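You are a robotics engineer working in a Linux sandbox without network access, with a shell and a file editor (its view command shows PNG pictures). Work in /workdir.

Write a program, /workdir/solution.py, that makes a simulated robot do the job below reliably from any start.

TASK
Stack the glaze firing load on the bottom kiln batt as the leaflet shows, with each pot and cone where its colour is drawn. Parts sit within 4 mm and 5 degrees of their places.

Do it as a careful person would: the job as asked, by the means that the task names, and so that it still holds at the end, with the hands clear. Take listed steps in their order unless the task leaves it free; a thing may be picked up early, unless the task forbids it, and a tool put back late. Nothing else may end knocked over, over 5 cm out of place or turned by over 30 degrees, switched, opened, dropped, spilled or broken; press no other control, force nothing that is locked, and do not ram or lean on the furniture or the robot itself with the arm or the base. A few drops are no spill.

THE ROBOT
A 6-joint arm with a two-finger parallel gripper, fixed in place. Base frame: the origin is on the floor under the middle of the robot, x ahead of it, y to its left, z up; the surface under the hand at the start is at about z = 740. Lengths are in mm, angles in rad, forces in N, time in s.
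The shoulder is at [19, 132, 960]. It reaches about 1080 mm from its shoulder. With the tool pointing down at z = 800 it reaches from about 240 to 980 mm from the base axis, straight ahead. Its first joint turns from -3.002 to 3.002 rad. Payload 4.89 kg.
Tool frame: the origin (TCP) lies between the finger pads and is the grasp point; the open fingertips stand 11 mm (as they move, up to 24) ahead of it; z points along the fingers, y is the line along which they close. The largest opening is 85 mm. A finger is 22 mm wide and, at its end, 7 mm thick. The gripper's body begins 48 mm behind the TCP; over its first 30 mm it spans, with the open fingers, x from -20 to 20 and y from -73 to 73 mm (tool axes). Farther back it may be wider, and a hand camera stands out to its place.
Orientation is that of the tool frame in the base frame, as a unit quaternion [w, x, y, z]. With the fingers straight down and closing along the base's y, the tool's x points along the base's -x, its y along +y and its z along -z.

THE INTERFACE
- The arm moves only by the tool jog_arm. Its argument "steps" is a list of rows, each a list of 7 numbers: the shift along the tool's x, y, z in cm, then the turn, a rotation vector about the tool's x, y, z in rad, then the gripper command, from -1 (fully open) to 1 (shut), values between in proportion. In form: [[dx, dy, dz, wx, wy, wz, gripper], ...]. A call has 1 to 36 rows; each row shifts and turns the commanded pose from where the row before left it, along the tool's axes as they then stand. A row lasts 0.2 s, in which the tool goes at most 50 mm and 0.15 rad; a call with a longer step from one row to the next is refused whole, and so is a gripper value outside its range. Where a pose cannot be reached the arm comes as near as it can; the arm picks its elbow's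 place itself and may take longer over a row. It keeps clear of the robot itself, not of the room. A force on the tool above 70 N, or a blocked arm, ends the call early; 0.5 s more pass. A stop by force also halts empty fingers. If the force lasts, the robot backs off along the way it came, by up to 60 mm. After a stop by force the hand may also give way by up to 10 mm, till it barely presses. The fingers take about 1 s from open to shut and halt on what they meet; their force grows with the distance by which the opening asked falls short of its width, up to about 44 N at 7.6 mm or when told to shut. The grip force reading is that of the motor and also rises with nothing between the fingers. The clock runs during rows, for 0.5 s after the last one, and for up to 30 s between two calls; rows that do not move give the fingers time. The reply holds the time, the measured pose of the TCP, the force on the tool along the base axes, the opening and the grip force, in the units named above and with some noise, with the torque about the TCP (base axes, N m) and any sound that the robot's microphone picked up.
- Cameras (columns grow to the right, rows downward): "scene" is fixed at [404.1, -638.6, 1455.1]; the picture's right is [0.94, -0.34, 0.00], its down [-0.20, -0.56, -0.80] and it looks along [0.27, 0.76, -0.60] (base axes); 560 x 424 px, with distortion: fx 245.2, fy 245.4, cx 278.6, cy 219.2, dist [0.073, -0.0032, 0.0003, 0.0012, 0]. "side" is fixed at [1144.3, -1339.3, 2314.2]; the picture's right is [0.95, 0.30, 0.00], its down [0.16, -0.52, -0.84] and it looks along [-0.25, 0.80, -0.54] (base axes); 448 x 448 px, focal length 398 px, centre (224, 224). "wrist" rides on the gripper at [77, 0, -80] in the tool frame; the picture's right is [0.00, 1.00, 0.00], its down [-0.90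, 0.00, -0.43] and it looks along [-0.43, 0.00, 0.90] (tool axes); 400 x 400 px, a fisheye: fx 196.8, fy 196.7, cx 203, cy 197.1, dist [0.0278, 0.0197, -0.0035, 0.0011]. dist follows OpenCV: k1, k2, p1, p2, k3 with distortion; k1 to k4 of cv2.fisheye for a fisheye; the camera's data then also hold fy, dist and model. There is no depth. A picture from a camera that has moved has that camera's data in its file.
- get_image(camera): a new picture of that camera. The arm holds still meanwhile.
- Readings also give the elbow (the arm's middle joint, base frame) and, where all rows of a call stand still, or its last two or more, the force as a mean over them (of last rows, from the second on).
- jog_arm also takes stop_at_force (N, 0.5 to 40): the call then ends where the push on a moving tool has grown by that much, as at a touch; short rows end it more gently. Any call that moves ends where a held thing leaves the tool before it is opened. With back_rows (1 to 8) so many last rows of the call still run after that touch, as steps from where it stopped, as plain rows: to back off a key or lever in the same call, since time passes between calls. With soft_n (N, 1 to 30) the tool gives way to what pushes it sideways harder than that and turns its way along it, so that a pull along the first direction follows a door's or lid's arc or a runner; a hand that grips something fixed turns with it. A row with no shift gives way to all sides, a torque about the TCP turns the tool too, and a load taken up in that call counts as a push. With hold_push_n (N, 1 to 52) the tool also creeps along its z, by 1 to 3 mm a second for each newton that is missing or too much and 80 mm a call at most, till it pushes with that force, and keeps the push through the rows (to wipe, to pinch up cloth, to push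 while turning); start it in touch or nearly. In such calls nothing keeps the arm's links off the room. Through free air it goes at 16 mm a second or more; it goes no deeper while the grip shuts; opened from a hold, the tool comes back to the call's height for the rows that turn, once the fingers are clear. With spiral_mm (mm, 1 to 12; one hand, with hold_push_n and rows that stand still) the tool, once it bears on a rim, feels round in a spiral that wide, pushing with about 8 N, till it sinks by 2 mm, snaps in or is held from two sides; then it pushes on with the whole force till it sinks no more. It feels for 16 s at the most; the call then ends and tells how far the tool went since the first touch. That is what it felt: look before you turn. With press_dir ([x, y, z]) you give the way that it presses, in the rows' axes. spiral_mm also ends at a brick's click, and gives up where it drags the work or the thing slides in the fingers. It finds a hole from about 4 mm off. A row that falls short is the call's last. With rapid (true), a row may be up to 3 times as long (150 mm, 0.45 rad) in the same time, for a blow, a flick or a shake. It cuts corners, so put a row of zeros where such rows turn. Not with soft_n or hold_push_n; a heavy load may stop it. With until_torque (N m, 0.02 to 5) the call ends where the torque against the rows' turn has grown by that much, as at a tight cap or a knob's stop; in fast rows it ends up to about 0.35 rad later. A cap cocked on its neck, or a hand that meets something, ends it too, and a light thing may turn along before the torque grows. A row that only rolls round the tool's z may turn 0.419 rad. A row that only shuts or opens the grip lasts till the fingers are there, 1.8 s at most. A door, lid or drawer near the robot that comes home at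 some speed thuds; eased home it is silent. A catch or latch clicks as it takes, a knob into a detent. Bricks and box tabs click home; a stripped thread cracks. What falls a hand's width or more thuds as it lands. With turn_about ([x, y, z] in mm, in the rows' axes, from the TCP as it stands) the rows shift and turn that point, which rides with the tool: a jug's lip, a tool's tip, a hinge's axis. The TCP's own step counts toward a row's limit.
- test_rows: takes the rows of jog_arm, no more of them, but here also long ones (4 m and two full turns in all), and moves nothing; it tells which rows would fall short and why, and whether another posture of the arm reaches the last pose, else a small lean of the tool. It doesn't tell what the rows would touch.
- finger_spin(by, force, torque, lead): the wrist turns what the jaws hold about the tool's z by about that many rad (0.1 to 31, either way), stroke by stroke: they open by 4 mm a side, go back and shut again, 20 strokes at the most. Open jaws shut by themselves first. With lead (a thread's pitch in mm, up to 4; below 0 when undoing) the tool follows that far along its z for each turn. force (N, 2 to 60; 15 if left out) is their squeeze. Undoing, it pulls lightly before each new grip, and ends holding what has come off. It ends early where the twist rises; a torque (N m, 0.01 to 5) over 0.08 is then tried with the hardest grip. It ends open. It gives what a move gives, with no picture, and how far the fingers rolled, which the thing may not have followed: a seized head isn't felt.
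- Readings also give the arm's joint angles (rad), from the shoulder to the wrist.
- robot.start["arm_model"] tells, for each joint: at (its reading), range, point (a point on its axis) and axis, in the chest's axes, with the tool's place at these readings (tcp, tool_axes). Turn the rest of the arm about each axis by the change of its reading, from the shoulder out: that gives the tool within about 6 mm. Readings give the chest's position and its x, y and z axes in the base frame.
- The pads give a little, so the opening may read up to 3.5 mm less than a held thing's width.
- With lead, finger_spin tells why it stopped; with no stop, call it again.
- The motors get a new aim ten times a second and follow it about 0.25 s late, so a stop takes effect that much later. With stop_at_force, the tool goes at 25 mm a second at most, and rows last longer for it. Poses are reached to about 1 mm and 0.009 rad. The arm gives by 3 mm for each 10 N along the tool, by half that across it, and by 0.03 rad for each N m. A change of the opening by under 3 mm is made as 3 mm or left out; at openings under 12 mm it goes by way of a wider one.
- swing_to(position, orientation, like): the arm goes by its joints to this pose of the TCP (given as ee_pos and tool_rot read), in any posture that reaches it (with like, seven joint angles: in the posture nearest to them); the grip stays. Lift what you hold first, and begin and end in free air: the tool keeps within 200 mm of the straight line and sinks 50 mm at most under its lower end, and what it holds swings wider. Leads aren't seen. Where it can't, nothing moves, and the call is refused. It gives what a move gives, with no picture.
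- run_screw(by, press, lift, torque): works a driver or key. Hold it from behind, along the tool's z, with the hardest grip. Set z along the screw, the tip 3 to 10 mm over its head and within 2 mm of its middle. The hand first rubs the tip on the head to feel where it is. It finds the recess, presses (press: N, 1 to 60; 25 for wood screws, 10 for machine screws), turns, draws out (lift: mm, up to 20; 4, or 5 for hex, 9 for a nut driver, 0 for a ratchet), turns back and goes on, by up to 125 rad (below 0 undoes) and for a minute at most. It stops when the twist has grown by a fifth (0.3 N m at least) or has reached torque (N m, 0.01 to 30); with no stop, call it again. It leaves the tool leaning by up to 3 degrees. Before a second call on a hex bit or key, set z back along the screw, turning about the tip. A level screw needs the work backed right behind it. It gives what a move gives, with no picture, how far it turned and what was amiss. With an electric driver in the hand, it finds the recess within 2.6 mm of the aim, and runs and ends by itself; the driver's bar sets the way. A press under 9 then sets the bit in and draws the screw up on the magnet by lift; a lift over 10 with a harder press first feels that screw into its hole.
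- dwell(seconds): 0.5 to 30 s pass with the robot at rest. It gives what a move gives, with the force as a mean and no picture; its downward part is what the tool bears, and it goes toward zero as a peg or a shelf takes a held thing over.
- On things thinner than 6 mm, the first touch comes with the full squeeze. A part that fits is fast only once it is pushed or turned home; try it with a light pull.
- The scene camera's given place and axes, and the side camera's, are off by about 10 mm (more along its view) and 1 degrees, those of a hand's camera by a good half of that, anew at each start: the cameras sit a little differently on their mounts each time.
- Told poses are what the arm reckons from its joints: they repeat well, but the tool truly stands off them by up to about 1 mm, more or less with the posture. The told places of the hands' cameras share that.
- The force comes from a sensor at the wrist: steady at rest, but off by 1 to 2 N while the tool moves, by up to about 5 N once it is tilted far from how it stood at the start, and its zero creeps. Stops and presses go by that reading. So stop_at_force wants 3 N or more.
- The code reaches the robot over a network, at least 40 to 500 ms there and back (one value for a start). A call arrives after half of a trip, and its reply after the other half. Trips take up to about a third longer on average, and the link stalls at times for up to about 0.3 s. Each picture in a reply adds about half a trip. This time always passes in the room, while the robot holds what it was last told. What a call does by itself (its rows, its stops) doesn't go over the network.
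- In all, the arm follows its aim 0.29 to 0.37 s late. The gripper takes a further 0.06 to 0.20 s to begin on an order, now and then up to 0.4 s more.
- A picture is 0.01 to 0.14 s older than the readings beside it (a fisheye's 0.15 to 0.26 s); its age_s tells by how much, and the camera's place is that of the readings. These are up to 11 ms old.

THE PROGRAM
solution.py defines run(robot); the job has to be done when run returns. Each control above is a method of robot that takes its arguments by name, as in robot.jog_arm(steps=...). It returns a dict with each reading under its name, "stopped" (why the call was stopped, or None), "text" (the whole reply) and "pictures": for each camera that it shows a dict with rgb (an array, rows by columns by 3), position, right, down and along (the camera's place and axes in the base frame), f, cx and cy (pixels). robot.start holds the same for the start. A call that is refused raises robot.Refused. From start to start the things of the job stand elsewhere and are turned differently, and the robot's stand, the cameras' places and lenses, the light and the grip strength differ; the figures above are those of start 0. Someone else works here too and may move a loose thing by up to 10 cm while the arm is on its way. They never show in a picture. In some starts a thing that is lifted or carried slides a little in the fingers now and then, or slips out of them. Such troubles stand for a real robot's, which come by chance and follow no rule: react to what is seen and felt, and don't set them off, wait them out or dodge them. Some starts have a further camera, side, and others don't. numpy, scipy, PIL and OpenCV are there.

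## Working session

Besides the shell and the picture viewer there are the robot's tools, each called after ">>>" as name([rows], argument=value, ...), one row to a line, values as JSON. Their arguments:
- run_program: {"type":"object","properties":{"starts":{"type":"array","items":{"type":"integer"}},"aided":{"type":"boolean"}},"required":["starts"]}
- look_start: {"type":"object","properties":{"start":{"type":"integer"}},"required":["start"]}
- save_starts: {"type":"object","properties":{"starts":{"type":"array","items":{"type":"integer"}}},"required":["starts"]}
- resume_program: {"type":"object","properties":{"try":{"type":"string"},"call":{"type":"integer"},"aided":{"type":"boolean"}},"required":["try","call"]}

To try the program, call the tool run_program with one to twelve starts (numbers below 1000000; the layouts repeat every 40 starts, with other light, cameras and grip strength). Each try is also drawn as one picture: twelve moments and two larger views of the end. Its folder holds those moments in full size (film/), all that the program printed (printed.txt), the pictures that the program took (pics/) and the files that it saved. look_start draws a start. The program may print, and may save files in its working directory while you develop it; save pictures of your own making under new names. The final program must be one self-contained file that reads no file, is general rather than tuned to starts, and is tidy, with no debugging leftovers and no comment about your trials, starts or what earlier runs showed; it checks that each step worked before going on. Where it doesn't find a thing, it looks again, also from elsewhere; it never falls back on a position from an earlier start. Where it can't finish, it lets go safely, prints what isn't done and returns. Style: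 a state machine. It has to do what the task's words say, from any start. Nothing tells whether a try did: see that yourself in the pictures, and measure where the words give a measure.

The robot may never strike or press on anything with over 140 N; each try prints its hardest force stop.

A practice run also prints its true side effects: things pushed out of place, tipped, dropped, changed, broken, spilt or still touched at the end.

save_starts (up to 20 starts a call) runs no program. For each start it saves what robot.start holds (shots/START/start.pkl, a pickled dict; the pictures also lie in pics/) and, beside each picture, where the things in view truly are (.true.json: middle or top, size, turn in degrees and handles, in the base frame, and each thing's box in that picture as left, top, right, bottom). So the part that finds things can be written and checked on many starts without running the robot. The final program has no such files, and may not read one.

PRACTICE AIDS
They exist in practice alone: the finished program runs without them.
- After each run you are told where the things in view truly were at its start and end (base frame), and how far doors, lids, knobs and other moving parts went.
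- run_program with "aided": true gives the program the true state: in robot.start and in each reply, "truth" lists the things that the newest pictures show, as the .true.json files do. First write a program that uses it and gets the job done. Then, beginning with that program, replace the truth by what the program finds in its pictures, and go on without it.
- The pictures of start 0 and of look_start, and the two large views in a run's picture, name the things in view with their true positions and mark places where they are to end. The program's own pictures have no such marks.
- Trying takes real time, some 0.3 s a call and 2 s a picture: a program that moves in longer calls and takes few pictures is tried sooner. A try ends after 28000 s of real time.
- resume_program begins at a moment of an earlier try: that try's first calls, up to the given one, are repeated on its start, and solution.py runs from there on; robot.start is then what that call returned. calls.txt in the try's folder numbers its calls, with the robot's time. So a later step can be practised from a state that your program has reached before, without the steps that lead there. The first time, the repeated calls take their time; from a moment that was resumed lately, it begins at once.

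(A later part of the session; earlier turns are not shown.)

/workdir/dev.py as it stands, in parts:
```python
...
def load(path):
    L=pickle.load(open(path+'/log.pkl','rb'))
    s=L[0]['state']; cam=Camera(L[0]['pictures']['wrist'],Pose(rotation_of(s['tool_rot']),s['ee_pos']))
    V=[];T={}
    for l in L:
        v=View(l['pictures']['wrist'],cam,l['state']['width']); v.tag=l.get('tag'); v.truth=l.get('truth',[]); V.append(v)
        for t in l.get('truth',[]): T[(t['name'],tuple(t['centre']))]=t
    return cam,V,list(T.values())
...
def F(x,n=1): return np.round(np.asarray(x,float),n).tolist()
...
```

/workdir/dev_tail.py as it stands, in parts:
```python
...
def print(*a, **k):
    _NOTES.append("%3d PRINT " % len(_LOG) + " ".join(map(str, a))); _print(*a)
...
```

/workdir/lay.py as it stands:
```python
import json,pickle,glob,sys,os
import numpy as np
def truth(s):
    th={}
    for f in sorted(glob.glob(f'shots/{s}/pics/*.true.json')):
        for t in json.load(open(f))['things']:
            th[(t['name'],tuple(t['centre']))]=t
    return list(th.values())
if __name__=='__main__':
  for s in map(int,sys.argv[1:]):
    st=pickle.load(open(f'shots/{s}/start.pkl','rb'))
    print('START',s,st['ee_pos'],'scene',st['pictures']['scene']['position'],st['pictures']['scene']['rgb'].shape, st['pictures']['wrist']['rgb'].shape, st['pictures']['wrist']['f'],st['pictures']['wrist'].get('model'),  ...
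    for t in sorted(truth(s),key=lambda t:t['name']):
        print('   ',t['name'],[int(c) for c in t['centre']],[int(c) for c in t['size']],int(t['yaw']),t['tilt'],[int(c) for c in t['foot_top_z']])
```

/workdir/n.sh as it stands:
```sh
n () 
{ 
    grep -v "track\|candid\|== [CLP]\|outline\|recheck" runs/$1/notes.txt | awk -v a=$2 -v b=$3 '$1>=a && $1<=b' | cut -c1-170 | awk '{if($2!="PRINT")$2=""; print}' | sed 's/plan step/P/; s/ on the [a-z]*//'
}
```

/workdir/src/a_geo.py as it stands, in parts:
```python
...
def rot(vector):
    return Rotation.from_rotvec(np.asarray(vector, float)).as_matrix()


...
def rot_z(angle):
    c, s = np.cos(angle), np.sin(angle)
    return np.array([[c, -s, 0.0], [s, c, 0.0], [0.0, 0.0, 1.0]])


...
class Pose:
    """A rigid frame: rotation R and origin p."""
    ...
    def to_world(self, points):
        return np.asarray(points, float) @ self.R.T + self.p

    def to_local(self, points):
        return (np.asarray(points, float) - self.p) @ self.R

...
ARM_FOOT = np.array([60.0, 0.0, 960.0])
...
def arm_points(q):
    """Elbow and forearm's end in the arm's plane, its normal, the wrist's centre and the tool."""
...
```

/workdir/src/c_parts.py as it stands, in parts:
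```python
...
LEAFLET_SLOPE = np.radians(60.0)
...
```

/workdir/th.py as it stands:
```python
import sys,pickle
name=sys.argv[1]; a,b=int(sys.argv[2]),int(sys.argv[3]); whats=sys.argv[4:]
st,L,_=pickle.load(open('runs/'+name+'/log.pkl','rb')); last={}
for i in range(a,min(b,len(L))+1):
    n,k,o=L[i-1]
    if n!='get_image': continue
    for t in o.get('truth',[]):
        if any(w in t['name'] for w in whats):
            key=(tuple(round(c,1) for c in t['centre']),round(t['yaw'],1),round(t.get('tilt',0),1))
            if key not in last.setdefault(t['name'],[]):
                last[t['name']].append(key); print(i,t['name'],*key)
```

```bash
cd /workdir && export OMP_NUM_THREADS=1 OPENBLAS_NUM_THREADS=1 && cat > t_lean.py <<'E'
import pickle,sys,os,re,collections
C=collections.Counter()
for r in sys.argv[1:]:
    if not os.path.exists(r+'/log.pkl'): continue
    st,L,*_=pickle.load(open(r+'/log.pkl','rb'))
    for i,(n,k,o) in enumerate(L):
        for l in o['text'].split('\n'):
            if not l.startswith(('chest','joint','ee_','tool_','width','finger','clock','ft_','torque','elbow','mean force','hardest press')):
                key=re.sub(r'[-\d.]+','N',l)[:110]; C[key]+=1
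                if 'leant' in l or 'sound' in l or 'thud' in l: print(r,i+1,l)
for k,v in C.most_common(): print(v,k)
E
python t_lean.py runs/01[012]_* runs/009_*
```

```text
runs/010_start21 236 the upper arm leant on something, up to 60 N
runs/010_start21 237 the upper arm leant on something, up to 64 N
runs/010_start21 238 the upper arm leant on something, up to 64 N
runs/010_start21 239 the upper arm leant on something, up to 59 N
runs/010_start21 250 the upper arm leant on something, up to 53 N
runs/010_start21 251 the upper arm leant on something, up to 54 N
runs/010_start21 252 the upper arm leant on something, up to 55 N
runs/010_start21 253 the upper arm leant on something, up to 51 N
runs/010_start21 264 the upper arm leant on something, up to 75 N
runs/010_start21 265 the upper arm leant on something, up to 10 N
runs/010_start21 275 the upper arm leant on something, up to 78 N
runs/010_start21 276 the upper arm leant on something, up to 7 N
runs/010_start21 286 the upper arm leant on something, up to 71 N
runs/010_start21 287 the upper arm leant on something, up to 10 N
runs/010_start21 297 the upper arm leant on something, up to 78 N
runs/010_start21 298 the upper arm leant on something, up to 8 N
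runs/010_start21 308 the upper arm leant on something, up to 71 N
runs/010_start21 309 the upper arm leant on something, up to 11 N
runs/010_start21 319 the upper arm leant on something, up to 80 N
runs/010_start21 320 the upper arm leant on something, up to 10 N
runs/010_start21 330 the upper arm leant on something, up to 74 N
runs/010_start21 331 the upper arm leant on something, up to 12 N
runs/010_start21 341 the upper arm leant on something, up to 76 N
runs/010_start21 342 the upper arm leant on something, up to 11 N
runs/010_start21 353 the upper arm leant on something, up to 75 N
runs/010_start21 354 the upper arm leant on something, up to 7 N
runs/010_start21 364 the upper arm leant on something, up to 75 N
runs/010_start21 365 the upper arm leant on something, up to 11 N
runs/010_start21 375 the upper arm leant on something, up to 72 N
runs/010_start21 376 the upper arm leant on something, up to 7 N
runs/010_start21 386 the upper arm leant on something, up to 74 N
runs/010_start21 387 the upper arm leant on something, up to 10 N
runs/010_start21 397 the upper arm leant on something, up to 75 N
runs/010_start21 398 the upper arm leant on something, up to 7 N
runs/011_start9 282 the upper arm leant on something, up to 20 N
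runs/011_start9 283 the upper arm leant on something, up to 17 N
2758 taken
481 stopped in row N: the force on the tool changed by as much as was asked; the commanded pose now lies on the ro
91 stops so far: N
36 the upper arm leant on something, up to N N
13 stopped in row N: the arm was blocked (upper arm on something outside); the commanded pose is now the measured
5 stopped in row N: the held thing left the tool; the commanded pose is now the measured one
3 out of reach, approached as far as the arm can: row N (row N: joint N at its end (N is at the shoulder); short
```

```bash
cd /workdir && export OMP_NUM_THREADS=1 OPENBLAS_NUM_THREADS=1 && cat > t.py <<'E'
from t_far import *
def seg(a,b,c,d):
    s=np.linspace(0,1,200)[:,None]; P=a+s*(b-a); Q=c+s*(d-c); D=np.linalg.norm(P[:,None]-Q[None],axis=2); i,j=np.unravel_index(D.argmin(),D.shape); return round(D.min(),1),round(i/199,2),round(j/199,2)
def show(tag,lp,q):
    L=Pose(rot_z(np.radians(lp[2]))@rot([LEAFLET_SLOPE,0,0]),[lp[0],lp[1],743.5]); e0,e1=L.to_world([(-210,302,0),(210,302,0)])
    elbow,end,side,wrist,tool=arm_points(q)
    print(tag,F(q[:3],3),'upper',seg(ARM_FOOT+138*side,elbow+138*side,e0,e1),'housing',seg(elbow+50*side,elbow+200*side,e0,e1),'elbow in leaflet',F(L.to_local(elbow+138*side),0), 'lp',lp)
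for r,cs in (('010_start21',(236,250,264,275,286,297)),('011_start9',(282,262,270)),('012_start21',(225,)),('012_start26',(243,257)),('010_start29',(63,244)),('011_start18',(249,))):
    r='runs/'+r
    m=[l for l in open(r+'/notes.txt') if ' plates ' in l]; x=re.findall(r'<([-\d.]+) ([-\d.]+) [-\d.]+ y([-\d.]+)',m[-1]); lp=tuple(map(float,x[2]))
    st,Lg,_=pickle.load(open(r+'/log.pkl','rb'))
    for c in cs: o=Lg[c-1][2]; show(r[5:]+' %d %s'%(c,'LEAN' if 'leant' in o['text'] else '    '),lp,np.delete(o['joint angles'],2))
show('start0',(561,62,88),np.array([.246,1.271,.7,2.3,1.5,0]))
E
python t.py; python - <<'E'
import pickle
for r in ('012_start21','012_start9','012_start26','012_start3','012_start36'):
    st,L,_=pickle.load(open('/workdir/runs/'+r+'/log.pkl','rb'))
    T=[t for _,_,o in L for t in o.get('truth',[]) if 'leaflet' in t['name']]
    print(r,T[:1], st['chest position'], st['arm_model']['joints'][0] if 'joints' in st['arm_model'] else '')
E
```

```text
010_start21 236 LEAN [0.251, 1.288, 0.63] upper (np.float64(67.4), np.float64(0.92), np.float64(0.58)) housing (np.float64(73.6), np.float64(0.79), np.float64(0.68)) elbow in leaflet [46.0, 361.0, 45.0] lp (557.3, 176.3, 84.8)
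010_start21 250 LEAN [0.225, 1.281, 0.73] upper (np.float64(68.1), np.float64(0.9), np.float64(0.56)) housing (np.float64(76.4), np.float64(0.92), np.float64(0.7)) elbow in leaflet [37.0, 360.0, 52.0] lp (557.3, 176.3, 84.8)
010_start21 264 LEAN [0.234, 1.257, 0.717] upper (np.float64(78.0), np.float64(0.9), np.float64(0.56)) housing (np.float64(86.1), np.float64(0.81), np.float64(0.67)) elbow in leaflet [39.0, 371.0, 52.0] lp (557.3, 176.3, 84.8)
010_start21 275 LEAN [0.232, 1.257, 0.716] upper (np.float64(77.8), np.float64(0.9), np.float64(0.56)) housing (np.float64(86.1), np.float64(0.83), np.float64(0.67)) elbow in leaflet [38.0, 371.0, 53.0] lp (557.3, 176.3, 84.8)
010_start21 286 LEAN [0.22, 1.255, 0.723] upper (np.float64(77.7), np.float64(0.9), np.float64(0.55)) housing (np.float64(87.0), np.float64(0.9), np.float64(0.69)) elbow in leaflet [34.0, 370.0, 56.0] lp (557.3, 176.3, 84.8)
010_start21 297 LEAN [0.232, 1.257, 0.714] upper (np.float64(77.8), np.float64(0.9), np.float64(0.56)) housing (np.float64(86.1), np.float64(0.83), np.float64(0.67)) elbow in leaflet [38.0, 371.0, 53.0] lp (557.3, 176.3, 84.8)
011_start9 282 LEAN [0.246, 1.267, 0.66] upper (np.float64(77.5), np.float64(0.93), np.float64(0.66)) housing (np.float64(82.1), np.float64(0.59), np.float64(0.69)) elbow in leaflet [80.0, 373.0, 42.0] lp (554.5, 128.0, 80.3)
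011_start9 262      [0.251, 1.248, 0.712] upper (np.float64(85.4), np.float64(0.93), np.float64(0.66)) housing (np.float64(89.8), np.float64(0.53), np.float64(0.67)) elbow in leaflet [81.0, 381.0, 42.0] lp (554.5, 128.0, 80.3)
011_start9 270      [0.251, 1.248, 0.709] upper (np.float64(85.4), np.float64(0.93), np.float64(0.66)) housing (np.float64(89.8), np.float64(0.53), np.float64(0.67)) elbow in leaflet [81.0, 381.0, 42.0] lp (554.5, 128.0, 80.3)
012_start21 225      [0.295, 1.257, 0.764] upper (np.float64(83.2), np.float64(0.94), np.float64(0.62)) housing (np.float64(86.1), np.float64(0.49), np.float64(0.61)) elbow in leaflet [59.0, 379.0, 38.0] lp (557.3, 176.3, 84.8)
012_start26 243      [0.257, 1.253, 0.777] upper (np.float64(85.3), np.float64(0.95), np.float64(0.99)) housing (np.float64(87.8), np.float64(0.19), np.float64(0.85)) elbow in leaflet [208.0, 381.0, 39.0] lp (602.5, 54.5, 98.8)
012_start26 257      [0.192, 1.246, 0.785] upper (np.float64(84.7), np.float64(0.92), np.float64(0.93)) housing (np.float64(90.6), np.float64(0.77), np.float64(1.0)) elbow in leaflet [183.0, 379.0, 49.0] lp (602.5, 54.5, 98.8)
010_start29 63      [-0.332, 1.22, 0.586] upper (np.float64(77.7), np.float64(0.8), np.float64(0.11)) housing (np.float64(106.7), np.float64(0.41), np.float64(0.0)) elbow in leaflet [-200.0, 368.0, 87.0] lp (568.8, 210.8, 96.1)
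010_start29 244      [0.393, 1.274, 0.625] upper (np.float64(83.6), np.float64(1.0), np.float64(0.72)) housing (np.float64(79.3), np.float64(0.0), np.float64(0.52)) elbow in leaflet [92.0, 384.0, 17.0] lp (568.8, 210.8, 96.1)
011_start18 249      [1.073, 1.26, 0.73] upper (np.float64(87.9), np.float64(0.99), np.float64(0.9)) housing (np.float64(86.4), np.float64(0.0), np.float64(0.69)) elbow in leaflet [167.0, 387.0, 23.0] lp (367.2, 475.1, 146.7)
start0 [0.246, 1.271, 0.7] upper (np.float64(75.3), np.float64(0.93), np.float64(0.87)) housing (np.float64(80.5), np.float64(0.69), np.float64(0.93)) elbow in leaflet [166.0, 370.0, 44.0] lp (561, 62, 88)
012_start21 [] [0.1, -0.0, 959.8] 
012_start9 [] [-0.1, 0.2, 960.1] 
012_start26 [] [0.0, -0.1, 960.0] 
012_start3 [] [0.1, 0.1, 960.0] 
012_start36 [] [0.1, -0.0, 959.8] 
```

```bash
cd /workdir && source n.sh; n 012_start3 228 460 | grep -v "== RELEASE\|found" | cut -c1-150
```

```text
229  check <0.4 0.2 0.0 y-17.1 t0.0> 0.69 112
229  P 7: terracotta holder at [0.0, -48.0] <919.8 410.1 749.0 y110.2 t0.0> inf None
229  plan aside holder 6.49 (2.00 None 0 7.00 -0.59 3.14 True 66.72 [0.17 1.22 0.78 2.29 1.05 2.13] <739.4 -237.7 749.0 y102.2 t0.0>)
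231  locate [0.07 -0.52 0.00] 0.71 0.88 160 (0.89 0.99)
234  gripped <1.6 0.0 -3.3 y-0.3 t0.3> [-1.10 -0.10 5.50] 27.90 23.20
238  touch True [0.74 0.61 0.02] [1.00 0.30 -0.60]
241  check <-0.2 -1.0 0.0 y0.1 t0.0> 0.65 160
241  P 7: terracotta holder at [0.0, -48.0] <740.4 -237.7 749.0 y102.3 t0.0> 0.84 (2.00 None 0.00 7.00 0.00 3.14 [-0.52 0.79 1.45 2.24 1.57 0.83]
243  locate [-0.20 0.65 -0.00] 0.72 0.94 169 (0.94)
246  gripped <0.8 0.6 0.3 y0.2 t0.4> [-0.30 0.20 0.70] 27.90 23.40
250  in hand True [-1.10 0.30 0.01] -0.90 0.71 144 27.90
251  touch True [0.48 -0.94 0.73] [-0.50 -0.10 0.90]
254  check <-0.2 -0.9 0.0 y-0.2 t0.0> 0.80 169
254  P 8: white cone at [0.0, 0.0] <820.6 355.0 749.0 y-30.0 t0.0> 2.05 (15.00 None 0.00 4.00 0.00 0.00 [0.27 1.03 0.93 1.96 1.57 0.80])
256  locate [1.44 -0.42 0.00] 0.68 0.97 79 (1.00 0.99 0.98)
259  gripped <-0.1 -0.0 0.5 y-0.2 t0.2> [0.00 -0.40 0.30] 13.70 19.30
263  in hand True [0.12 0.31 0.01] -0.09 0.55 25 13.70
265  in hand True [0.03 -0.01 0.00] -0.09 0.72 25 13.70
267  probe 0 True [-0.24 0.15 0.81] [0.30 -0.10 1.00]
270  check <0.1 -1.6 0.0 y-120.5 t0.0> 0.76 79
270  P 8: grey cone at [36.0, 0.0] <820.8 415.1 749.0 y-30.9 t0.0> 2.25 (15.00 None 0.00 4.00 0.00 3.14 [0.34 1.11 0.77 1.88 1.57 -2.26])
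272  locate [-0.87 0.55 0.00] 0.68 0.97 79 (0.99 0.97)
275  gripped <-0.1 -0.2 0.2 y-0.4 t0.3> [0.30 0.20 0.50] 13.70 20.40
280  in hand True [-0.18 0.40 -0.01] 0.20 0.68 28 13.70
282  in hand True [0.34 0.00 -0.01] 0.10 0.54 29 13.70
286  probe 0 True [0.05 0.04 0.75] [0.20 0.00 0.80]
289  check <-0.5 -0.1 0.0 y2.0 t0.0> 0.61 79
289  P 8: red cone at [-36.0, 0.0] <820.8 475.3 749.0 y88.6 t0.0> 2.32 (15.00 None 0.00 4.00 0.14 5.24 [0.41 1.12 0.79 2.05 1.56 -0.09])
291  locate [1.52 0.28 0.00] 0.73 0.97 79 (0.99)
294  gripped <-0.4 -0.1 -0.4 y-0.2 t0.3> [0.60 -0.50 0.10] 13.70 21.30
298  in hand True [0.06 0.38 -0.00] -0.01 0.74 34 13.70
300  in hand False [-6.12 0.36 2.94] 1.80 0.78 33 13.70
302  probe 0 True [0.35 0.05 10.70] [0.00 -0.20 1.10]
305  in hand True [-0.02 0.13 0.00] -0.01 0.67 32 13.70
307  probe 1 True [0.04 0.42 10.61] [-0.30 -0.40 1.20]
310  in hand True [-0.13 0.28 0.00] -0.03 0.66 35 13.70
313  probe 2 True [1.47 -0.15 10.93] [-0.60 0.10 0.80]
318  probe 3 True [0.24 0.79 10.64] [-0.20 -0.10 0.50]
323  probe 4 True [-0.90 0.85 10.72] [-0.30 0.70 0.90]
328  probe 5 True [-0.73 0.05 10.63] [-0.20 -0.10 1.20]
331  probe 6 True [-1.17 -1.19 10.51] [-0.50 -0.10 1.00]
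336  probe 7 True [0.33 -0.88 10.56] [-0.70 0.20 0.90]
339  in hand True [-0.25 0.31 0.01] -0.07 0.60 43 13.70
342  probe 8 True [2.44 -0.01 10.79] [-0.60 -0.30 0.30]
347  probe 9 True [1.04 1.49 10.79] [-0.30 0.30 0.20]
352  probe 10 True [0.54 1.19 10.59] [-0.30 0.60 0.40]
355  probe 11 True [-0.86 1.79 10.69] [-0.30 -0.30 1.00]
358  probe 12 True [-1.66 1.39 10.79] [-0.20 0.20 1.10]
361  probe 13 True [-2.16 0.19 10.79] [-0.90 0.60 0.70]
364  in hand True [-0.01 0.11 0.01] -0.06 0.58 45 13.70
369  probe 14 True [-1.30 -1.47 10.71] [-0.30 0.50 1.00]
374  probe 15 True [-0.60 -2.37 10.61] [0.00 0.00 0.90]
377  probe 16 True [1.20 -1.97 10.61] [-1.30 0.00 1.00]
382  probe 17 True [1.60 -1.17 10.81] [-0.60 0.20 0.90]
383 PRINT place: the cone doesn't go home
383  == RECOVER
386  in hand True [0.23 -0.01 0.01] -0.00 0.57 46 13.70
387  touch True [-0.29 0.36 -1.70] [-0.60 -0.30 0.20]
390  check <-5.6 4.8 -0.0 y2.2 t0.0> 0.90 79
390  P 8: red cone at [-36.0, 0.0] <758.1 -152.6 749.0 y-10.5 t0.0> 2.18 (15.00 None 0.00 4.00 0.00 1.05 [-0.40 0.75 1.48 2.23 1.57 -1.27])
392  locate [0.67 2.09 0.00] 0.71 0.97 79 (0.88)
395  gripped <-0.6 0.8 0.2 y0.2 t0.3> [-0.50 -0.30 0.40] 13.70 21.90
399  in hand True [0.55 0.61 -0.02] 0.46 0.67 32 13.70
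401  in hand True [-0.31 0.02 -0.03] 0.40 0.66 32 13.70
402  probe 0 True [-0.31 -0.45 10.14] [0.30 0.10 1.00]
405  in hand True [0.07 -0.07 -0.02] 0.45 0.69 32 13.70
407  probe 1 True [-0.20 -0.25 9.93] [-0.60 0.10 0.10]
410  in hand True [-0.19 0.04 -0.02] 0.41 0.73 33 13.70
412  probe 2 True [1.01 0.26 12.73] [-0.30 0.00 0.10]
415  probe 3 True [0.97 0.91 12.63] [-0.10 0.80 0.00]
420  probe 4 True [-0.93 1.41 12.73] [-0.50 -0.20 0.80]
425  probe 5 True [-1.09 -0.64 9.93] [0.60 0.00 -0.70]
427  probe 6 True [-1.19 -0.44 0.43] [-0.10 -0.20 0.70]
430  check <-0.9 -0.3 0.0 y123.7 t0.0> 0.80 79
430  == INSPECT
436  review step 5: white shelf at [0.0, 0.0] <0.7 -0.1 0.0 y-0.0 t0.0> 0.71 1167
436  review step 6: pink pot at [-66.0, 36.0] <0.3 -0.6 0.0 y-1.7 t0.0> 0.69 328
436  review step 6: green pot at [66.0, 36.0] <0.7 0.3 0.0 y4.5 t0.0> 0.68 324
436  review step 7: terracotta holder at [0.0, -48.0] <4.8 1.5 0.0 y-1.9 t0.0> 0.64 533
436  P 7: terracotta holder at [0.0, -48.0] <812.3 118.1 825.5 y91.3 t0.0> 0.88 (2.00 None 0.00 7.00 0.00 3.14 [-0.02 0.77 1.25 2.02 1.57 1.53])
438  locate [-0.13 0.06 0.00] 0.68 0.77 140 (0.77 0.89 0.87 0.89)
441  gripped <0.3 -0.0 0.3 y0.3 t0.3> [-0.50 1.10 -0.30] 27.90 23.40
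441  == NUDGE
444  nudged [-0.32 0.48 0.10]
447  check <0.2 -0.3 -0.0 y0.3 t0.0> 0.68 141
447  == INSPECT
453  review step 5: white shelf at [0.0, 0.0] <0.6 -0.2 0.1 y0.0 t0.0> 0.73 1159
453  review step 6: pink pot at [-66.0, 36.0] <0.3 -0.6 0.0 y-0.6 t0.0> 0.69 328
453  review step 6: green pot at [66.0, 36.0] <0.6 0.3 0.0 y4.0 t0.0> 0.68 323
453  review step 7: terracotta holder at [0.0, -48.0] <0.2 -0.4 0.0 y0.4 t0.0> 0.72 549
453  review step 8: red cone at [-36.0, 0.0] <1.4 -0.2 -0.2 y0.2 t0.3> 0.62 174
453  review step 8: white cone at [0.0, 0.0] <0.6 0.1 -0.0 y0.1 t0.3> 0.62 212
453  review step 8: grey cone at [36.0, 0.0] <1.1 -0.2 0.1 y-0.2 t0.3> 0.60 211
453  == FINISH
454 PRINT The load is stacked.
```

```bash
cd /workdir && python snaps.py 012_start3 298 300 305 386 c130,110,280,260 n4 && python - <<'E'
import cv2
im=cv2.imread('/workdir/v/a.png'); cv2.imwrite('/workdir/v/a.png',cv2.resize(im,None,fx=1.5,fy=1.5,interpolation=cv2.INTER_CUBIC))
E
cat src/f_fit.py; grep -n "def find_in_hand" -A32 src/g_search.py; python th.py 012_start3 296 392 "red firing"
```

```text
from d_view import *
# ---------------------------------------------------------------- fitting shapes to pictures

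FREE = np.array([30, 30, 30, 0.5, 0.5, 0.5])
LEVEL = np.array([30, 30, 0.02, 1e-4, 1e-4, 0.5])
MOUNT_GIVE = np.array([8, 8, 8, 0.02, 0.02, 0.02])
STEP = 0.5


def visible_contour(body, view, others=()):
    """The body's edge points in a view: local points, pixels, outward normals and kinds."""
    eye = view.place.p
    points, tangents, outward, kinds = body.shape.contour(body.pose.to_local(eye))
    if not len(points):
        return points, np.zeros((0, 2)), np.zeros((0, 2)), kinds
    world = body.pose.to_world(np.stack([points, points + 0.1 * tangents, points + 0.1 * outward]))
    pixels, ahead, outside = view.pixels(world)
    normals = unit(ahead - pixels)[:, ::-1] * [1, -1]
    normals *= np.where(((outside - pixels) * normals).sum(1) < 0, -1, 1)[:, None]
    end_on = np.abs((unit(eye - world[0]) * (tangents @ body.pose.R.T)).sum(1)) > 0.97
    keep = view.shows(pixels) & ~end_on & (points[:, 2] > body.sunk)
    for other in others:
        if keep.any():
            keep[keep] = ~other.hides(world[0][keep], eye)
    return points[keep], pixels[keep], normals[keep], kinds[keep]


def in_the_way(others, body, eye):
    """Those of the other bodies that might hide some of this one."""
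    line = np.linspace(body.centre, eye, 16)
    return [other for other in others if other is not body and other.gap(line).min() < body.shape.radius + 10
            and other.top > body.bottom + 1]


def search_lines(pixels, normals, reach):
    offsets = np.arange(-reach, reach + STEP / 2, STEP)
    return offsets, pixels[:, None] + offsets[:, None] * normals[:, None]


def strongest(response, offsets, reach):
    """For each line of responses, the offset and height of its best peak; near peaks are preferred."""
    left, here, right = response[:, :-2], response[:, 1:-1], response[:, 2:]
    offsets = offsets[1:-1]
    peaks = here * ((here >= left) & (here > right)) * np.exp(-(offsets / reach) ** 2) * (np.abs(offsets) <= reach)
    rows, best = np.arange(len(here)), peaks.argmax(1)
    a, b, c = left[rows, best], here[rows, best], right[rows, best]
    shift = np.clip(0.5 * (a - c) / np.minimum(a - 2 * b + c, -1e-6), -1, 1)
    return offsets[best] + STEP * shift, np.where(peaks[rows, best] > 0, b, 0)


def edge_offsets(view, pixels, normals, kinds, reach):
    """How far along its normal each edge truly lies, and how clear it is (0 to 1)."""
    offsets, lines = search_lines(pixels, normals, reach + 2.0)
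    colours = sample(view.smooth, lines, cv2.INTER_CUBIC)
    grey = colours.mean(2)
    step = np.linalg.norm(colours[:, 5:-1] - colours[:, 1:-5], axis=2)
    valley = np.maximum(np.minimum(grey[:, 6:], grey[:, :-6]) - grey[:, 3:-3], 0)
    valley = np.where(valley > 0, (grey[:, 6:] + grey[:, :-6]) / 2 - grey[:, 3:-3], 0)
    response = np.where((kinds == PRINT)[:, None], 5 * valley, step) * sample(view.clear, lines)[:, 3:-3]
    found, height = strongest(response, offsets[3:-3], reach)
    return found, height ** 2 / (height ** 2 + 22.0 ** 2)


def region_offsets(view, colour, pixels, normals, reach):
    """The same for the border of a patch of the given colour."""
    offsets, lines = search_lines(pixels, normals, reach + 3.5)
    total = np.cumsum(view.likeness(colour, lines), axis=1)
    response = (2 * total[:, 6:-6] - total[:, :-12] - total[:, 12:]) / 6
    response *= sample(view.clear, lines)[:, 12:]
    found, height = strongest(np.maximum(response, 0), offsets[6:-6] + STEP / 2, reach)
    return found, np.clip(1.5 * height, 0, 1) ** 2


def fit(bodies, views, reaches=(3, 2, 1.5, 1.5), by_colour=False, others=(), camera=None, axes=np.eye(3)):
    """Move the bodies (and the camera's mount, if given) till their edges meet those in the views.

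    Each body's give says how far it may shift along and turn about the axes.
    """
    starts = [(body.centre, body.pose.R) for body in bodies]
    blockers = [[in_the_way([*bodies, *others], body, view.place.p) for view in views] for body in bodies]
    size = 6 * len(bodies) + 6
    for reach in reaches:
        blocks = []
        for index, body in enumerate(bodies):
            for view, hiding in zip(views, blockers[index]):
                points, pixels, normals, kinds = visible_contour(body, view, hiding)
                if by_colour:
                    points, pixels, normals = (a[kinds == OUTLINE] for a in (points, pixels, normals))
                if len(points) < 5:
                    continue
                if by_colour:
                    found, clarity = region_offsets(view, body.colour, pixels, normals, reach)
                else:
                    found, clarity = edge_offsets(view, pixels, normals, kinds, reach)
                place, world = view.place, body.pose.to_world(points)
                seen = place.to_local(world)
                moved = view.camera.project(seen + 0.01 * np.eye(3)[:, None])
                slope = ((moved - pixels) * normals).sum(2).T / 0.01
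                own = slope @ place.R.T @ axes
                jacobian = np.zeros((len(points), size))
                jacobian[:, 6 * index:6 * index + 6] = np.hstack([own, np.cross((world - body.centre) @ axes, own)])
                jacobian[:, -6:] = -np.hstack([slope, np.cross(seen, slope)])
                blocks.append((jacobian, found, clarity, np.full(len(points), index)))
        if not blocks:
            for body in bodies:
                body.support, body.seen = 0.0, 0
            return
        jacobian, found, clarity, owner = (np.concatenate(column) for column in zip(*blocks))
        give = np.concatenate([body.give for body in bodies] + [MOUNT_GIVE if camera else np.full(6, 1e-7)])
        drift = [np.concatenate([(body.centre - centre) @ axes, rotvec(body.pose.R @ R.T) @ axes])
                 for body, (centre, R) in zip(bodies, starts)]
        drift = np.concatenate(drift + [camera.error if camera else np.zeros(6)])
        scaled, change = jacobian * give, np.zeros(size)
        for width in (reach, reach / 2, reach / 4, reach / 4):
            weight = clarity / (1 + ((found - scaled @ change) / width) ** 2) / (0.3 + reach / 4) ** 2
            change = np.linalg.solve((scaled.T * weight) @ scaled + np.eye(size),
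                                     (scaled.T * weight) @ found - drift / give)
        agree = clarity * np.exp(-((found - scaled @ change) / 0.8) ** 2)
        change *= give
        for index, body in enumerate(bodies):
            pivot = Pose(axes, body.centre)
            body.pose = pivot.nudged(change[6 * index:6 * index + 6]) @ pivot.inv() @ body.pose
            body.seen = int((owner == index).sum())
            body.support = float(agree[owner == index].sum() / max(body.seen, 1))
        if camera:
            camera.correct(camera.error + change[-6:])
177:def find_in_hand(part, view, hold):
178-    """The held part as the view shows it: where it was gripped, unless it has plainly slid or swung."""
179-    tool = view.tool
180-    gripped = part.copy(tool @ hold, FIRM)
181-    pads, across = tool.to_world((0, 0, fingertip(view.opening) - 9)), tool.R[:, 1]
182-
183-    def fitted(pose, give, reaches):
184-        one = part.copy(pose, give)
185-        fit([one], [view], reaches, axes=tool.R)
186-        return one
187-
188-    def coloured(one):
189-        return np.mean(colour_inside(one, [view]) or 0.0)
190-
191-    def gain(one):
192-        """How many more edge points it explains, less a toll for the slide and the swing."""
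193-        slide = (one.pose.to_world(firm.pose.to_local(pads)) - pads) / [4, 4, 12]
194-        toll = 4 + 0.05 * one.seen + slide @ slide + (apart(one.pose, firm.pose)[1] / 0.25) ** 2
195-        return one.support * one.seen - firm.support * max(firm.seen, one.seen) - toll if one.support > 0.35 else -1
196-
197-    firm = max((fitted(gripped.pose, FIRM, reaches) for reaches in ((3, 2, 1.5, 1.5), (1.5, 1.5), (0.8,))),
198-               key=lambda one: one.support - 0.03 * np.linalg.norm(one.centre - gripped.centre) ** 2)
199-    tries = [fitted(gripped.pose.turned(swing * across, pads).shifted(ahead * np.cross(across, UP) - down * UP),
200-                    SLID, (5, 3, 2, 1.5, 1.5)) for swing in SWINGS for ahead, down in SLIDES]
201-    slid = [one for one in tries if gain(one) > 0 and coloured(one) > coloured(firm) - 0.15]
202-    return max(slid, key=gain, default=firm)
203-
204-
205-def rides_on(body, base):
206-    """Whether a body stands in a hollow of another."""
207-    shape, seats = HOLLOWS.get(base.shape, (None, None))
208-    return (body.shape is shape and body.pose.tilt < 0.3
209-            and np.linalg.norm(base.pose.to_world(seats) - body.pose.p, axis=1).min() < 7)
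298 red firing cone (814.0, 78.0, 903.0) -28.0 0
300 red firing cone (815.0, 79.0, 878.0) -27.0 0
305 red firing cone (814.0, 85.0, 879.0) -26.0 2
310 red firing cone (813.0, 84.0, 880.0) -26.0 2
339 red firing cone (814.0, 85.0, 880.0) -25.0 3
364 red firing cone (813.0, 85.0, 879.0) -24.0 3
386 red firing cone (758.0, -153.0, 812.0) -10.0 3
390 red firing cone (757.0, -154.0, 779.0) -11.0 0
```

View /workdir/v/a.png

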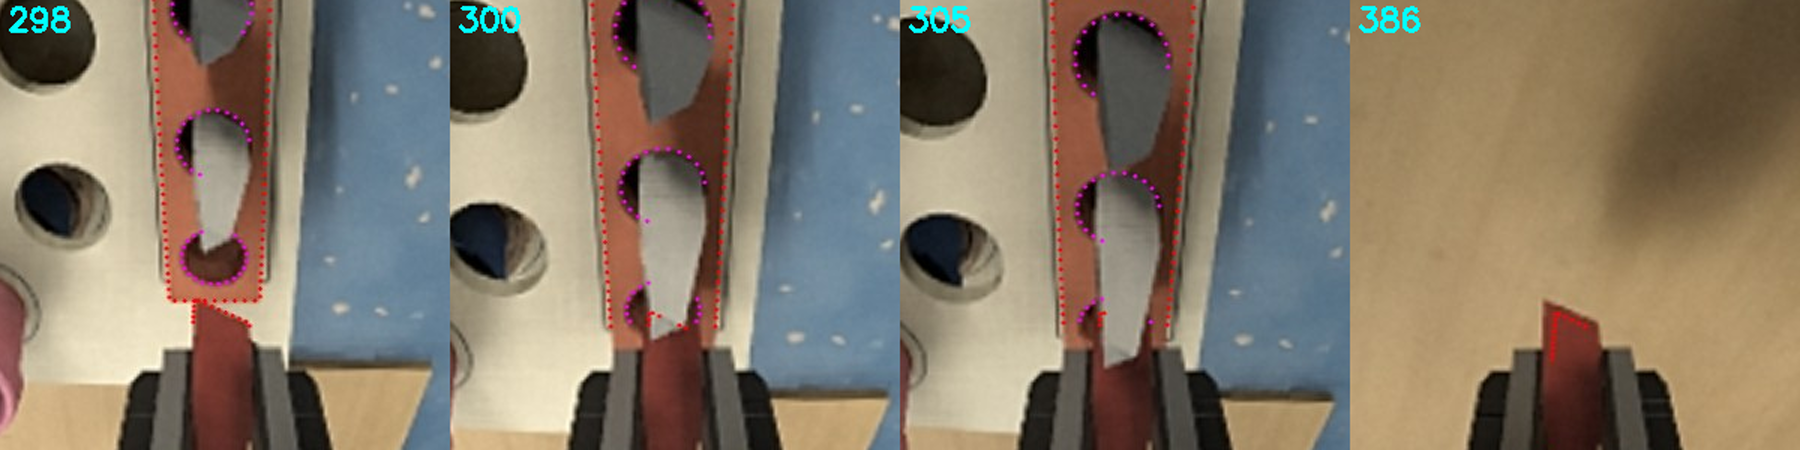

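```bash
cd /workdir && cat t_hand.py mkstates.py rp.py; sed -n 160,177p src/g_search.py; grep -n "def colour_inside" -A16 src/g_search.py; source n.sh; for s in 21 26 9 13 15 36 5; do echo start $s; grep -h "in hand False\|probe [1-9]\|SEEK\|NUDGE\|squared" runs/012_start$s/notes.txt | cut -c1-120 | head -20; done
```

```text
from dev import *
for name in sys.argv[1:]:
    st,L,S=rundata(name)
    for j,(c,n,D) in enumerate(S):
        if n!='PLACE': continue
        B=bench_at(name,c,'PLACE'); hold=Pose(*D['move']['hold']); part=B.mine
        for v in views_at(B,c+1,S[j+1][0])[:3]:
            t=time.time(); seen=find_in_hand(part,v,hold); e=v.tool@hold; d=v.tool.to_local(seen.centre)-hold.to_world(part.shape.middle)
            if seen.give is not FIRM or np.abs(d).max()>1.1 or seen.support<.45:
                tr=[t for t in v.truth if part.kind.name in t['name'] and np.linalg.norm(np.array(t['centre'])-seen.centre)<45]
                print(name,v.call,part.colour,part.kind.name,seen.give is FIRM,F(d),F(np.degrees(apart(e,seen.pose)[1])),F(seen.support,2),seen.seen,'true-seen',[(F(v.tool.R.T@(np.array(t['centre'])-seen.pose.to_world(part.shape.middle))),t['tilt']) for t in tr],flush=True)
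            hold=v.tool.inv()@seen.pose
import sys,pickle,rp,re
tail=open('/workdir/dev_tail.py').read(); code=tail[tail.index('def _state(job)'):tail.index('def note(')]
for name in sys.argv[1:]:
    r='/workdir/runs/'+name; st,L,_=pickle.load(open(r+'/log.pkl','rb')); m=rp.module(r+'/solution.py'); exec(code,vars(m)); S=[]
    def note(*a):
        if a[0]=='==' and job.bench: S.append((len(m._LOG),a[1],m._state(job)))
    m.note=note; m.snap=lambda *a,**k:None; m.print=lambda *a:None
    job=m.Job(m._Rec(rp.Fake(st,L,10**9)))
    try: job.run()
    except rp.Stop: pass
    pickle.dump(S,open(r+'/states.pkl','wb')); print(name,len(m._LOG),len(L),flush=True)
"""Replay a recorded try with the solution.py that made it (or the current one), stopping at a call."""
import sys,pickle,glob,os,types,importlib.util
os.environ['LOUD']=os.environ.get('LOUD','')
import numpy as np,cv2
np.set_printoptions(suppress=True,linewidth=200)
class Stop(Exception): pass
class Fake:
    class Refused(Exception): pass
    def __init__(s,start,log,upto): s.start,s.log,s.i,s.upto=start,log,0,upto
    def __getattr__(s,n):
        def f(**k):
            if s.i>=min(s.upto,len(s.log)): raise Stop
            m,kk,o=s.log[s.i]; s.i+=1
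            if m!=n: print('diverged at',s.i); raise Stop
            return o
        return f
def module(path):
    spec=importlib.util.spec_from_file_location('sol',path); m=importlib.util.module_from_spec(spec); spec.loader.exec_module(m); return m
def replay(name,upto=10**9,own=True):
    r=glob.glob('/workdir/runs/'+name)[0]; st,L,_=pickle.load(open(r+'/log.pkl','rb'))
    m=module(r+'/solution.py' if own else '/workdir/solution.py')
    job=m.Job(m._Rec(Fake(st,L,upto)))
    try: job.run()
    except Stop: pass
    return m,job,L

def settle(part, views, others=()):
    """The best of several fits that begin a few millimetres round the part's pose; near ones are preferred."""
    tries = [refine(part, views, others), refine(part, views, others, part.give, (5, 3))]
    tries += [refine(part.copy(part.pose.shifted(shift)), views, others) for shift in ring(3.0, 0, count=5)]
    return max(tries, key=lambda one: one.support * np.exp(-(np.linalg.norm(one.centre - part.centre) / 12) ** 2))


def polish(part, views, others=()):
    """The best of several fits for a part that may also be tilted."""
    tries = [refine(part, views, others, give) for give in (None, LEVEL, LOOSE)]
    start = max(tries[:2], key=lambda one: one.score)
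    for lean in 0.25 * np.array([(1, 0, 0), (-1, 0, 0), (0, 1, 0), (0, -1, 0)]):
        tries.append(refine(part.copy(start.pose.turned(lean, start.centre)), views, others))
    return max(tries, key=lambda one: one.score)


def find_in_hand(part, view, hold):
125:def colour_inside(body, views, others=()):
126-    """How much the visible points of a body look like its colour. A white flank takes the colour of its floor."""
127-    points, inside = body.shape.roof(body.pose.R[2]) if body.colour == "white" else body.shape.inner, []
128-    points = body.pose.to_world(points[points[:, 2] > body.sunk])
129-    for view in views:
130-        pixels = view.pixels(points)
131-        keep = view.shows(pixels)
132-        for other in in_the_way(others, body, view.place.p):
133-            keep &= ~other.hides(points, view.place.p)
134-        inside.extend(view.likeness(body.colour, pixels[None])[0][keep])
135-    return inside
136-
137-
138-def colour_match(body, views, others=()):
139-    """How much of the body has its colour, less how much of its surroundings has."""
140-    inside, outside = colour_inside(body, views, others), []
141-    for view in views:
start 21
228 1223 == SEEK
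start 26
232 1281 == SEEK
246 1370 == SEEK
260 1448 == SEEK
start 9
178 1060 in hand False [1.61 -0.24 0.09] -2.34 0.73 78 25.50
247 1489 == SEEK
start 13
119  688 in hand False [0.97 0.15 7.93] -0.32 0.67 88 44.70
307 1713 == NUDGE
start 15
236 1390 == SEEK
start 36
230 1262 == SEEK
244 1391 == SEEK
257 1495 == SEEK
start 5
```

```bash
cd /workdir && export OMP_NUM_THREADS=1 OPENBLAS_NUM_THREADS=1 && source n.sh; n 012_start13 268 320 | grep -v "== RELEASE\|found" | cut -c1-150; python th.py 012_start13 230 320 holder; n 012_start15 224 246 | cut -c1-150; python th.py 012_start15 220 250 holder;  n 012_start9 235 256 | cut -c1-150; python th.py 012_start9 230 260 holder
```

```text
270  gripped <-0.7 0.0 0.2 y0.3 t0.5> [-1.00 0.30 -0.30] 13.60 23.30
274  in hand True [-0.21 0.25 0.01] -0.07 0.65 31 13.60
276  in hand True [0.08 0.12 -0.00] -0.02 0.51 32 13.60
278  probe 0 True [-0.07 0.57 0.45] [-0.80 0.00 0.20]
281  check <0.8 -0.5 0.0 y115.2 t0.0> 0.68 79
281  P 8: red cone at [-36.0, 0.0] <602.9 -278.5 749.0 y-88.8 t0.0> 2.19 (15.00 None 0.00 4.00 0.00 0.00 [-0.70 0.57 1.83 2.40 1.57 0.85])
283  locate [0.49 -1.45 -0.00] 0.59 0.99 79 (1.00)
286  gripped <0.7 0.1 0.5 y-0.1 t0.3> [-0.80 -0.30 -0.30] 13.60 23.20
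290  in hand True [-0.10 0.29 0.00] -0.04 0.51 33 13.60
292  in hand True [0.06 0.05 -0.00] -0.03 0.47 33 13.60
293  probe 0 True [0.28 -0.02 0.54] [-0.60 -0.40 0.10]
296  check <1.0 -0.1 0.0 y-2.8 t0.0> 0.56 55
296  == INSPECT
302  review step 5: white shelf at [0.0, 0.0] <-0.1 0.6 0.0 y-0.1 t0.0> 0.63 1199
302  review step 6: pink pot at [-66.0, 36.0] <0.1 0.0 0.0 y-11.6 t0.0> 0.62 343
302  review step 6: green pot at [66.0, 36.0] <-1.2 0.4 0.0 y-0.9 t0.0> 0.61 360
302  review step 7: terracotta holder at [0.0, -48.0] <-1.2 2.8 0.0 y0.9 t0.0> 0.66 548
302  P 7: terracotta holder at [0.0, -48.0] <600.2 60.1 825.4 y-90.3 t0.0> 0.87 (2.00 None 0.00 7.00 0.00 0.00 [-0.14 0.34 1.99 2.32 1.57 1.44])
304  locate [-0.24 -0.17 0.00] 0.59 0.74 139 (0.76 0.99 0.78 0.82)
307  gripped <0.0 0.2 0.5 y0.2 t0.2> [-0.40 -0.20 -0.10] 28.10 29.60
307  == NUDGE
310  nudged [0.79 -0.52 0.20]
313  check <0.3 1.6 -0.0 y-0.2 t0.0> 0.67 143
313  == INSPECT
319  review step 5: white shelf at [0.0, 0.0] <-0.1 0.3 0.1 y-0.1 t0.0> 0.68 1204
319  review step 6: pink pot at [-66.0, 36.0] <0.1 -0.2 0.0 y0.5 t0.0> 0.65 338
319  review step 6: green pot at [66.0, 36.0] <-1.2 0.3 0.0 y-0.3 t0.0> 0.65 358
319  review step 7: terracotta holder at [0.0, -48.0] <0.3 1.4 0.0 y-0.3 t0.0> 0.65 556
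319  review step 8: red cone at [-36.0, 0.0] <-0.4 -0.1 -0.1 y-0.1 t0.4> 0.55 211
319  review step 8: white cone at [0.0, 0.0] <-0.2 -0.3 -0.0 y-0.4 t0.4> 0.63 211
319  review step 8: grey cone at [36.0, 0.0] <-0.9 -0.3 0.1 y0.4 t0.4> 0.64 174
319  == FINISH
320 PRINT The load is stacked.
232 cone holder (498.0, -94.0, 757.0) 67.0 9
245 cone holder (596.0, 58.0, 865.0) 89.0 1
249 cone holder (598.0, 59.0, 834.0) 89.0 0
281 cone holder (599.0, 60.0, 834.0) 90.0 0
313 cone holder (598.0, 58.0, 834.0) 89.0 0
224  check <0.3 -0.3 -0.0 y41.9 t0.0> 0.67 111
224  P 7: terracotta holder at [0.0, -48.0] <1001.2 314.6 749.0 y-100.6 t0.0> inf None
224  plan aside holder 9.05 (2.00 None 30 7.00 -0.59 0.00 True 78.65 [0.09 1.22 0.83 2.59 1.31 2.74] <741.4 -227.3 749.0 y103.0 t0.0>)
226  locate [-0.11 -0.40 0.00] 0.73 0.88 160 (0.87)
229  gripped <-0.4 0.2 -2.8 y-0.3 t0.2> [0.90 0.30 1.40] 28.00 21.70
233  touch True [0.49 -0.08 0.14] [-0.10 -0.20 1.30]
233  == RELEASE
236  check <-2.6 0.0 -0.0 y179.3 t0.0> 0.29 160
236  == SEEK
242  found terracotta holder <738.2 -211.7 749.0 y-77.6 t0.0> 0.64 True
242  P 7: terracotta holder at [0.0, -48.0] <738.2 -211.7 749.0 y-77.6 t0.0> 2.31 (2.00 None 0.00 7.00 0.56 3.14 [-0.62 0.93 1.15 1.64 1.21 -2.49
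245  locate [-0.32 -0.27 -0.00] 0.72 0.91 179 (0.92)
220 cone holder (1001.0, 314.0, 757.0) 79.0 0
236 cone holder (739.0, -212.0, 757.0) 102.0 0
235  check <0.0 0.5 0.0 y-90.0 t0.0> 0.66 115
235  P 7: terracotta holder at [0.0, -48.0] <927.4 518.2 749.0 y80.1 t0.0> inf None
235  plan aside holder 8.04 (2.00 None 30 7.00 -0.59 3.14 True 78.65 [0.35 1.25 0.77 2.60 1.44 2.95] <743.3 -188.8 749.0 y106.0 t0.0>)
237  locate [-0.25 0.17 0.00] 0.73 0.89 160 (0.89)
240  gripped <0.7 -0.7 -2.0 y-0.0 t0.2> [-1.10 0.50 3.20] 28.10 22.50
244  touch True [0.21 -0.63 -0.16] [0.20 0.30 1.00]
244  == RELEASE
247  check <-3.6 0.5 0.0 y0.2 t0.0> 0.29 160
247  == SEEK
253  found terracotta holder <738.7 -174.6 749.0 y106.1 t0.0> 0.66 True
253  P 7: terracotta holder at [0.0, -48.0] <738.7 -174.6 749.0 y106.1 t0.0> 0.66 (2.00 None 0.00 7.00 0.00 3.14 [-0.44 0.75 1.53 2.28 1.57 0.85]
255  locate [0.05 0.09 -0.00] 0.71 0.90 169 (0.90)
231 cone holder (928.0, 519.0, 757.0) -100.0 0
247 cone holder (739.0, -174.0, 757.0) -74.0 0
```

```bash
cd /workdir && export OMP_NUM_THREADS=1 OPENBLAS_NUM_THREADS=1 && sed -i "s/'snap=lambda/'snap=lambda/" mkstates.py && (nohup python mkstates.py 012_start3 012_start13 > /tmp/mk1.txt 2>&1 &) ; sleep 1; echo started
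```

```text
started
```

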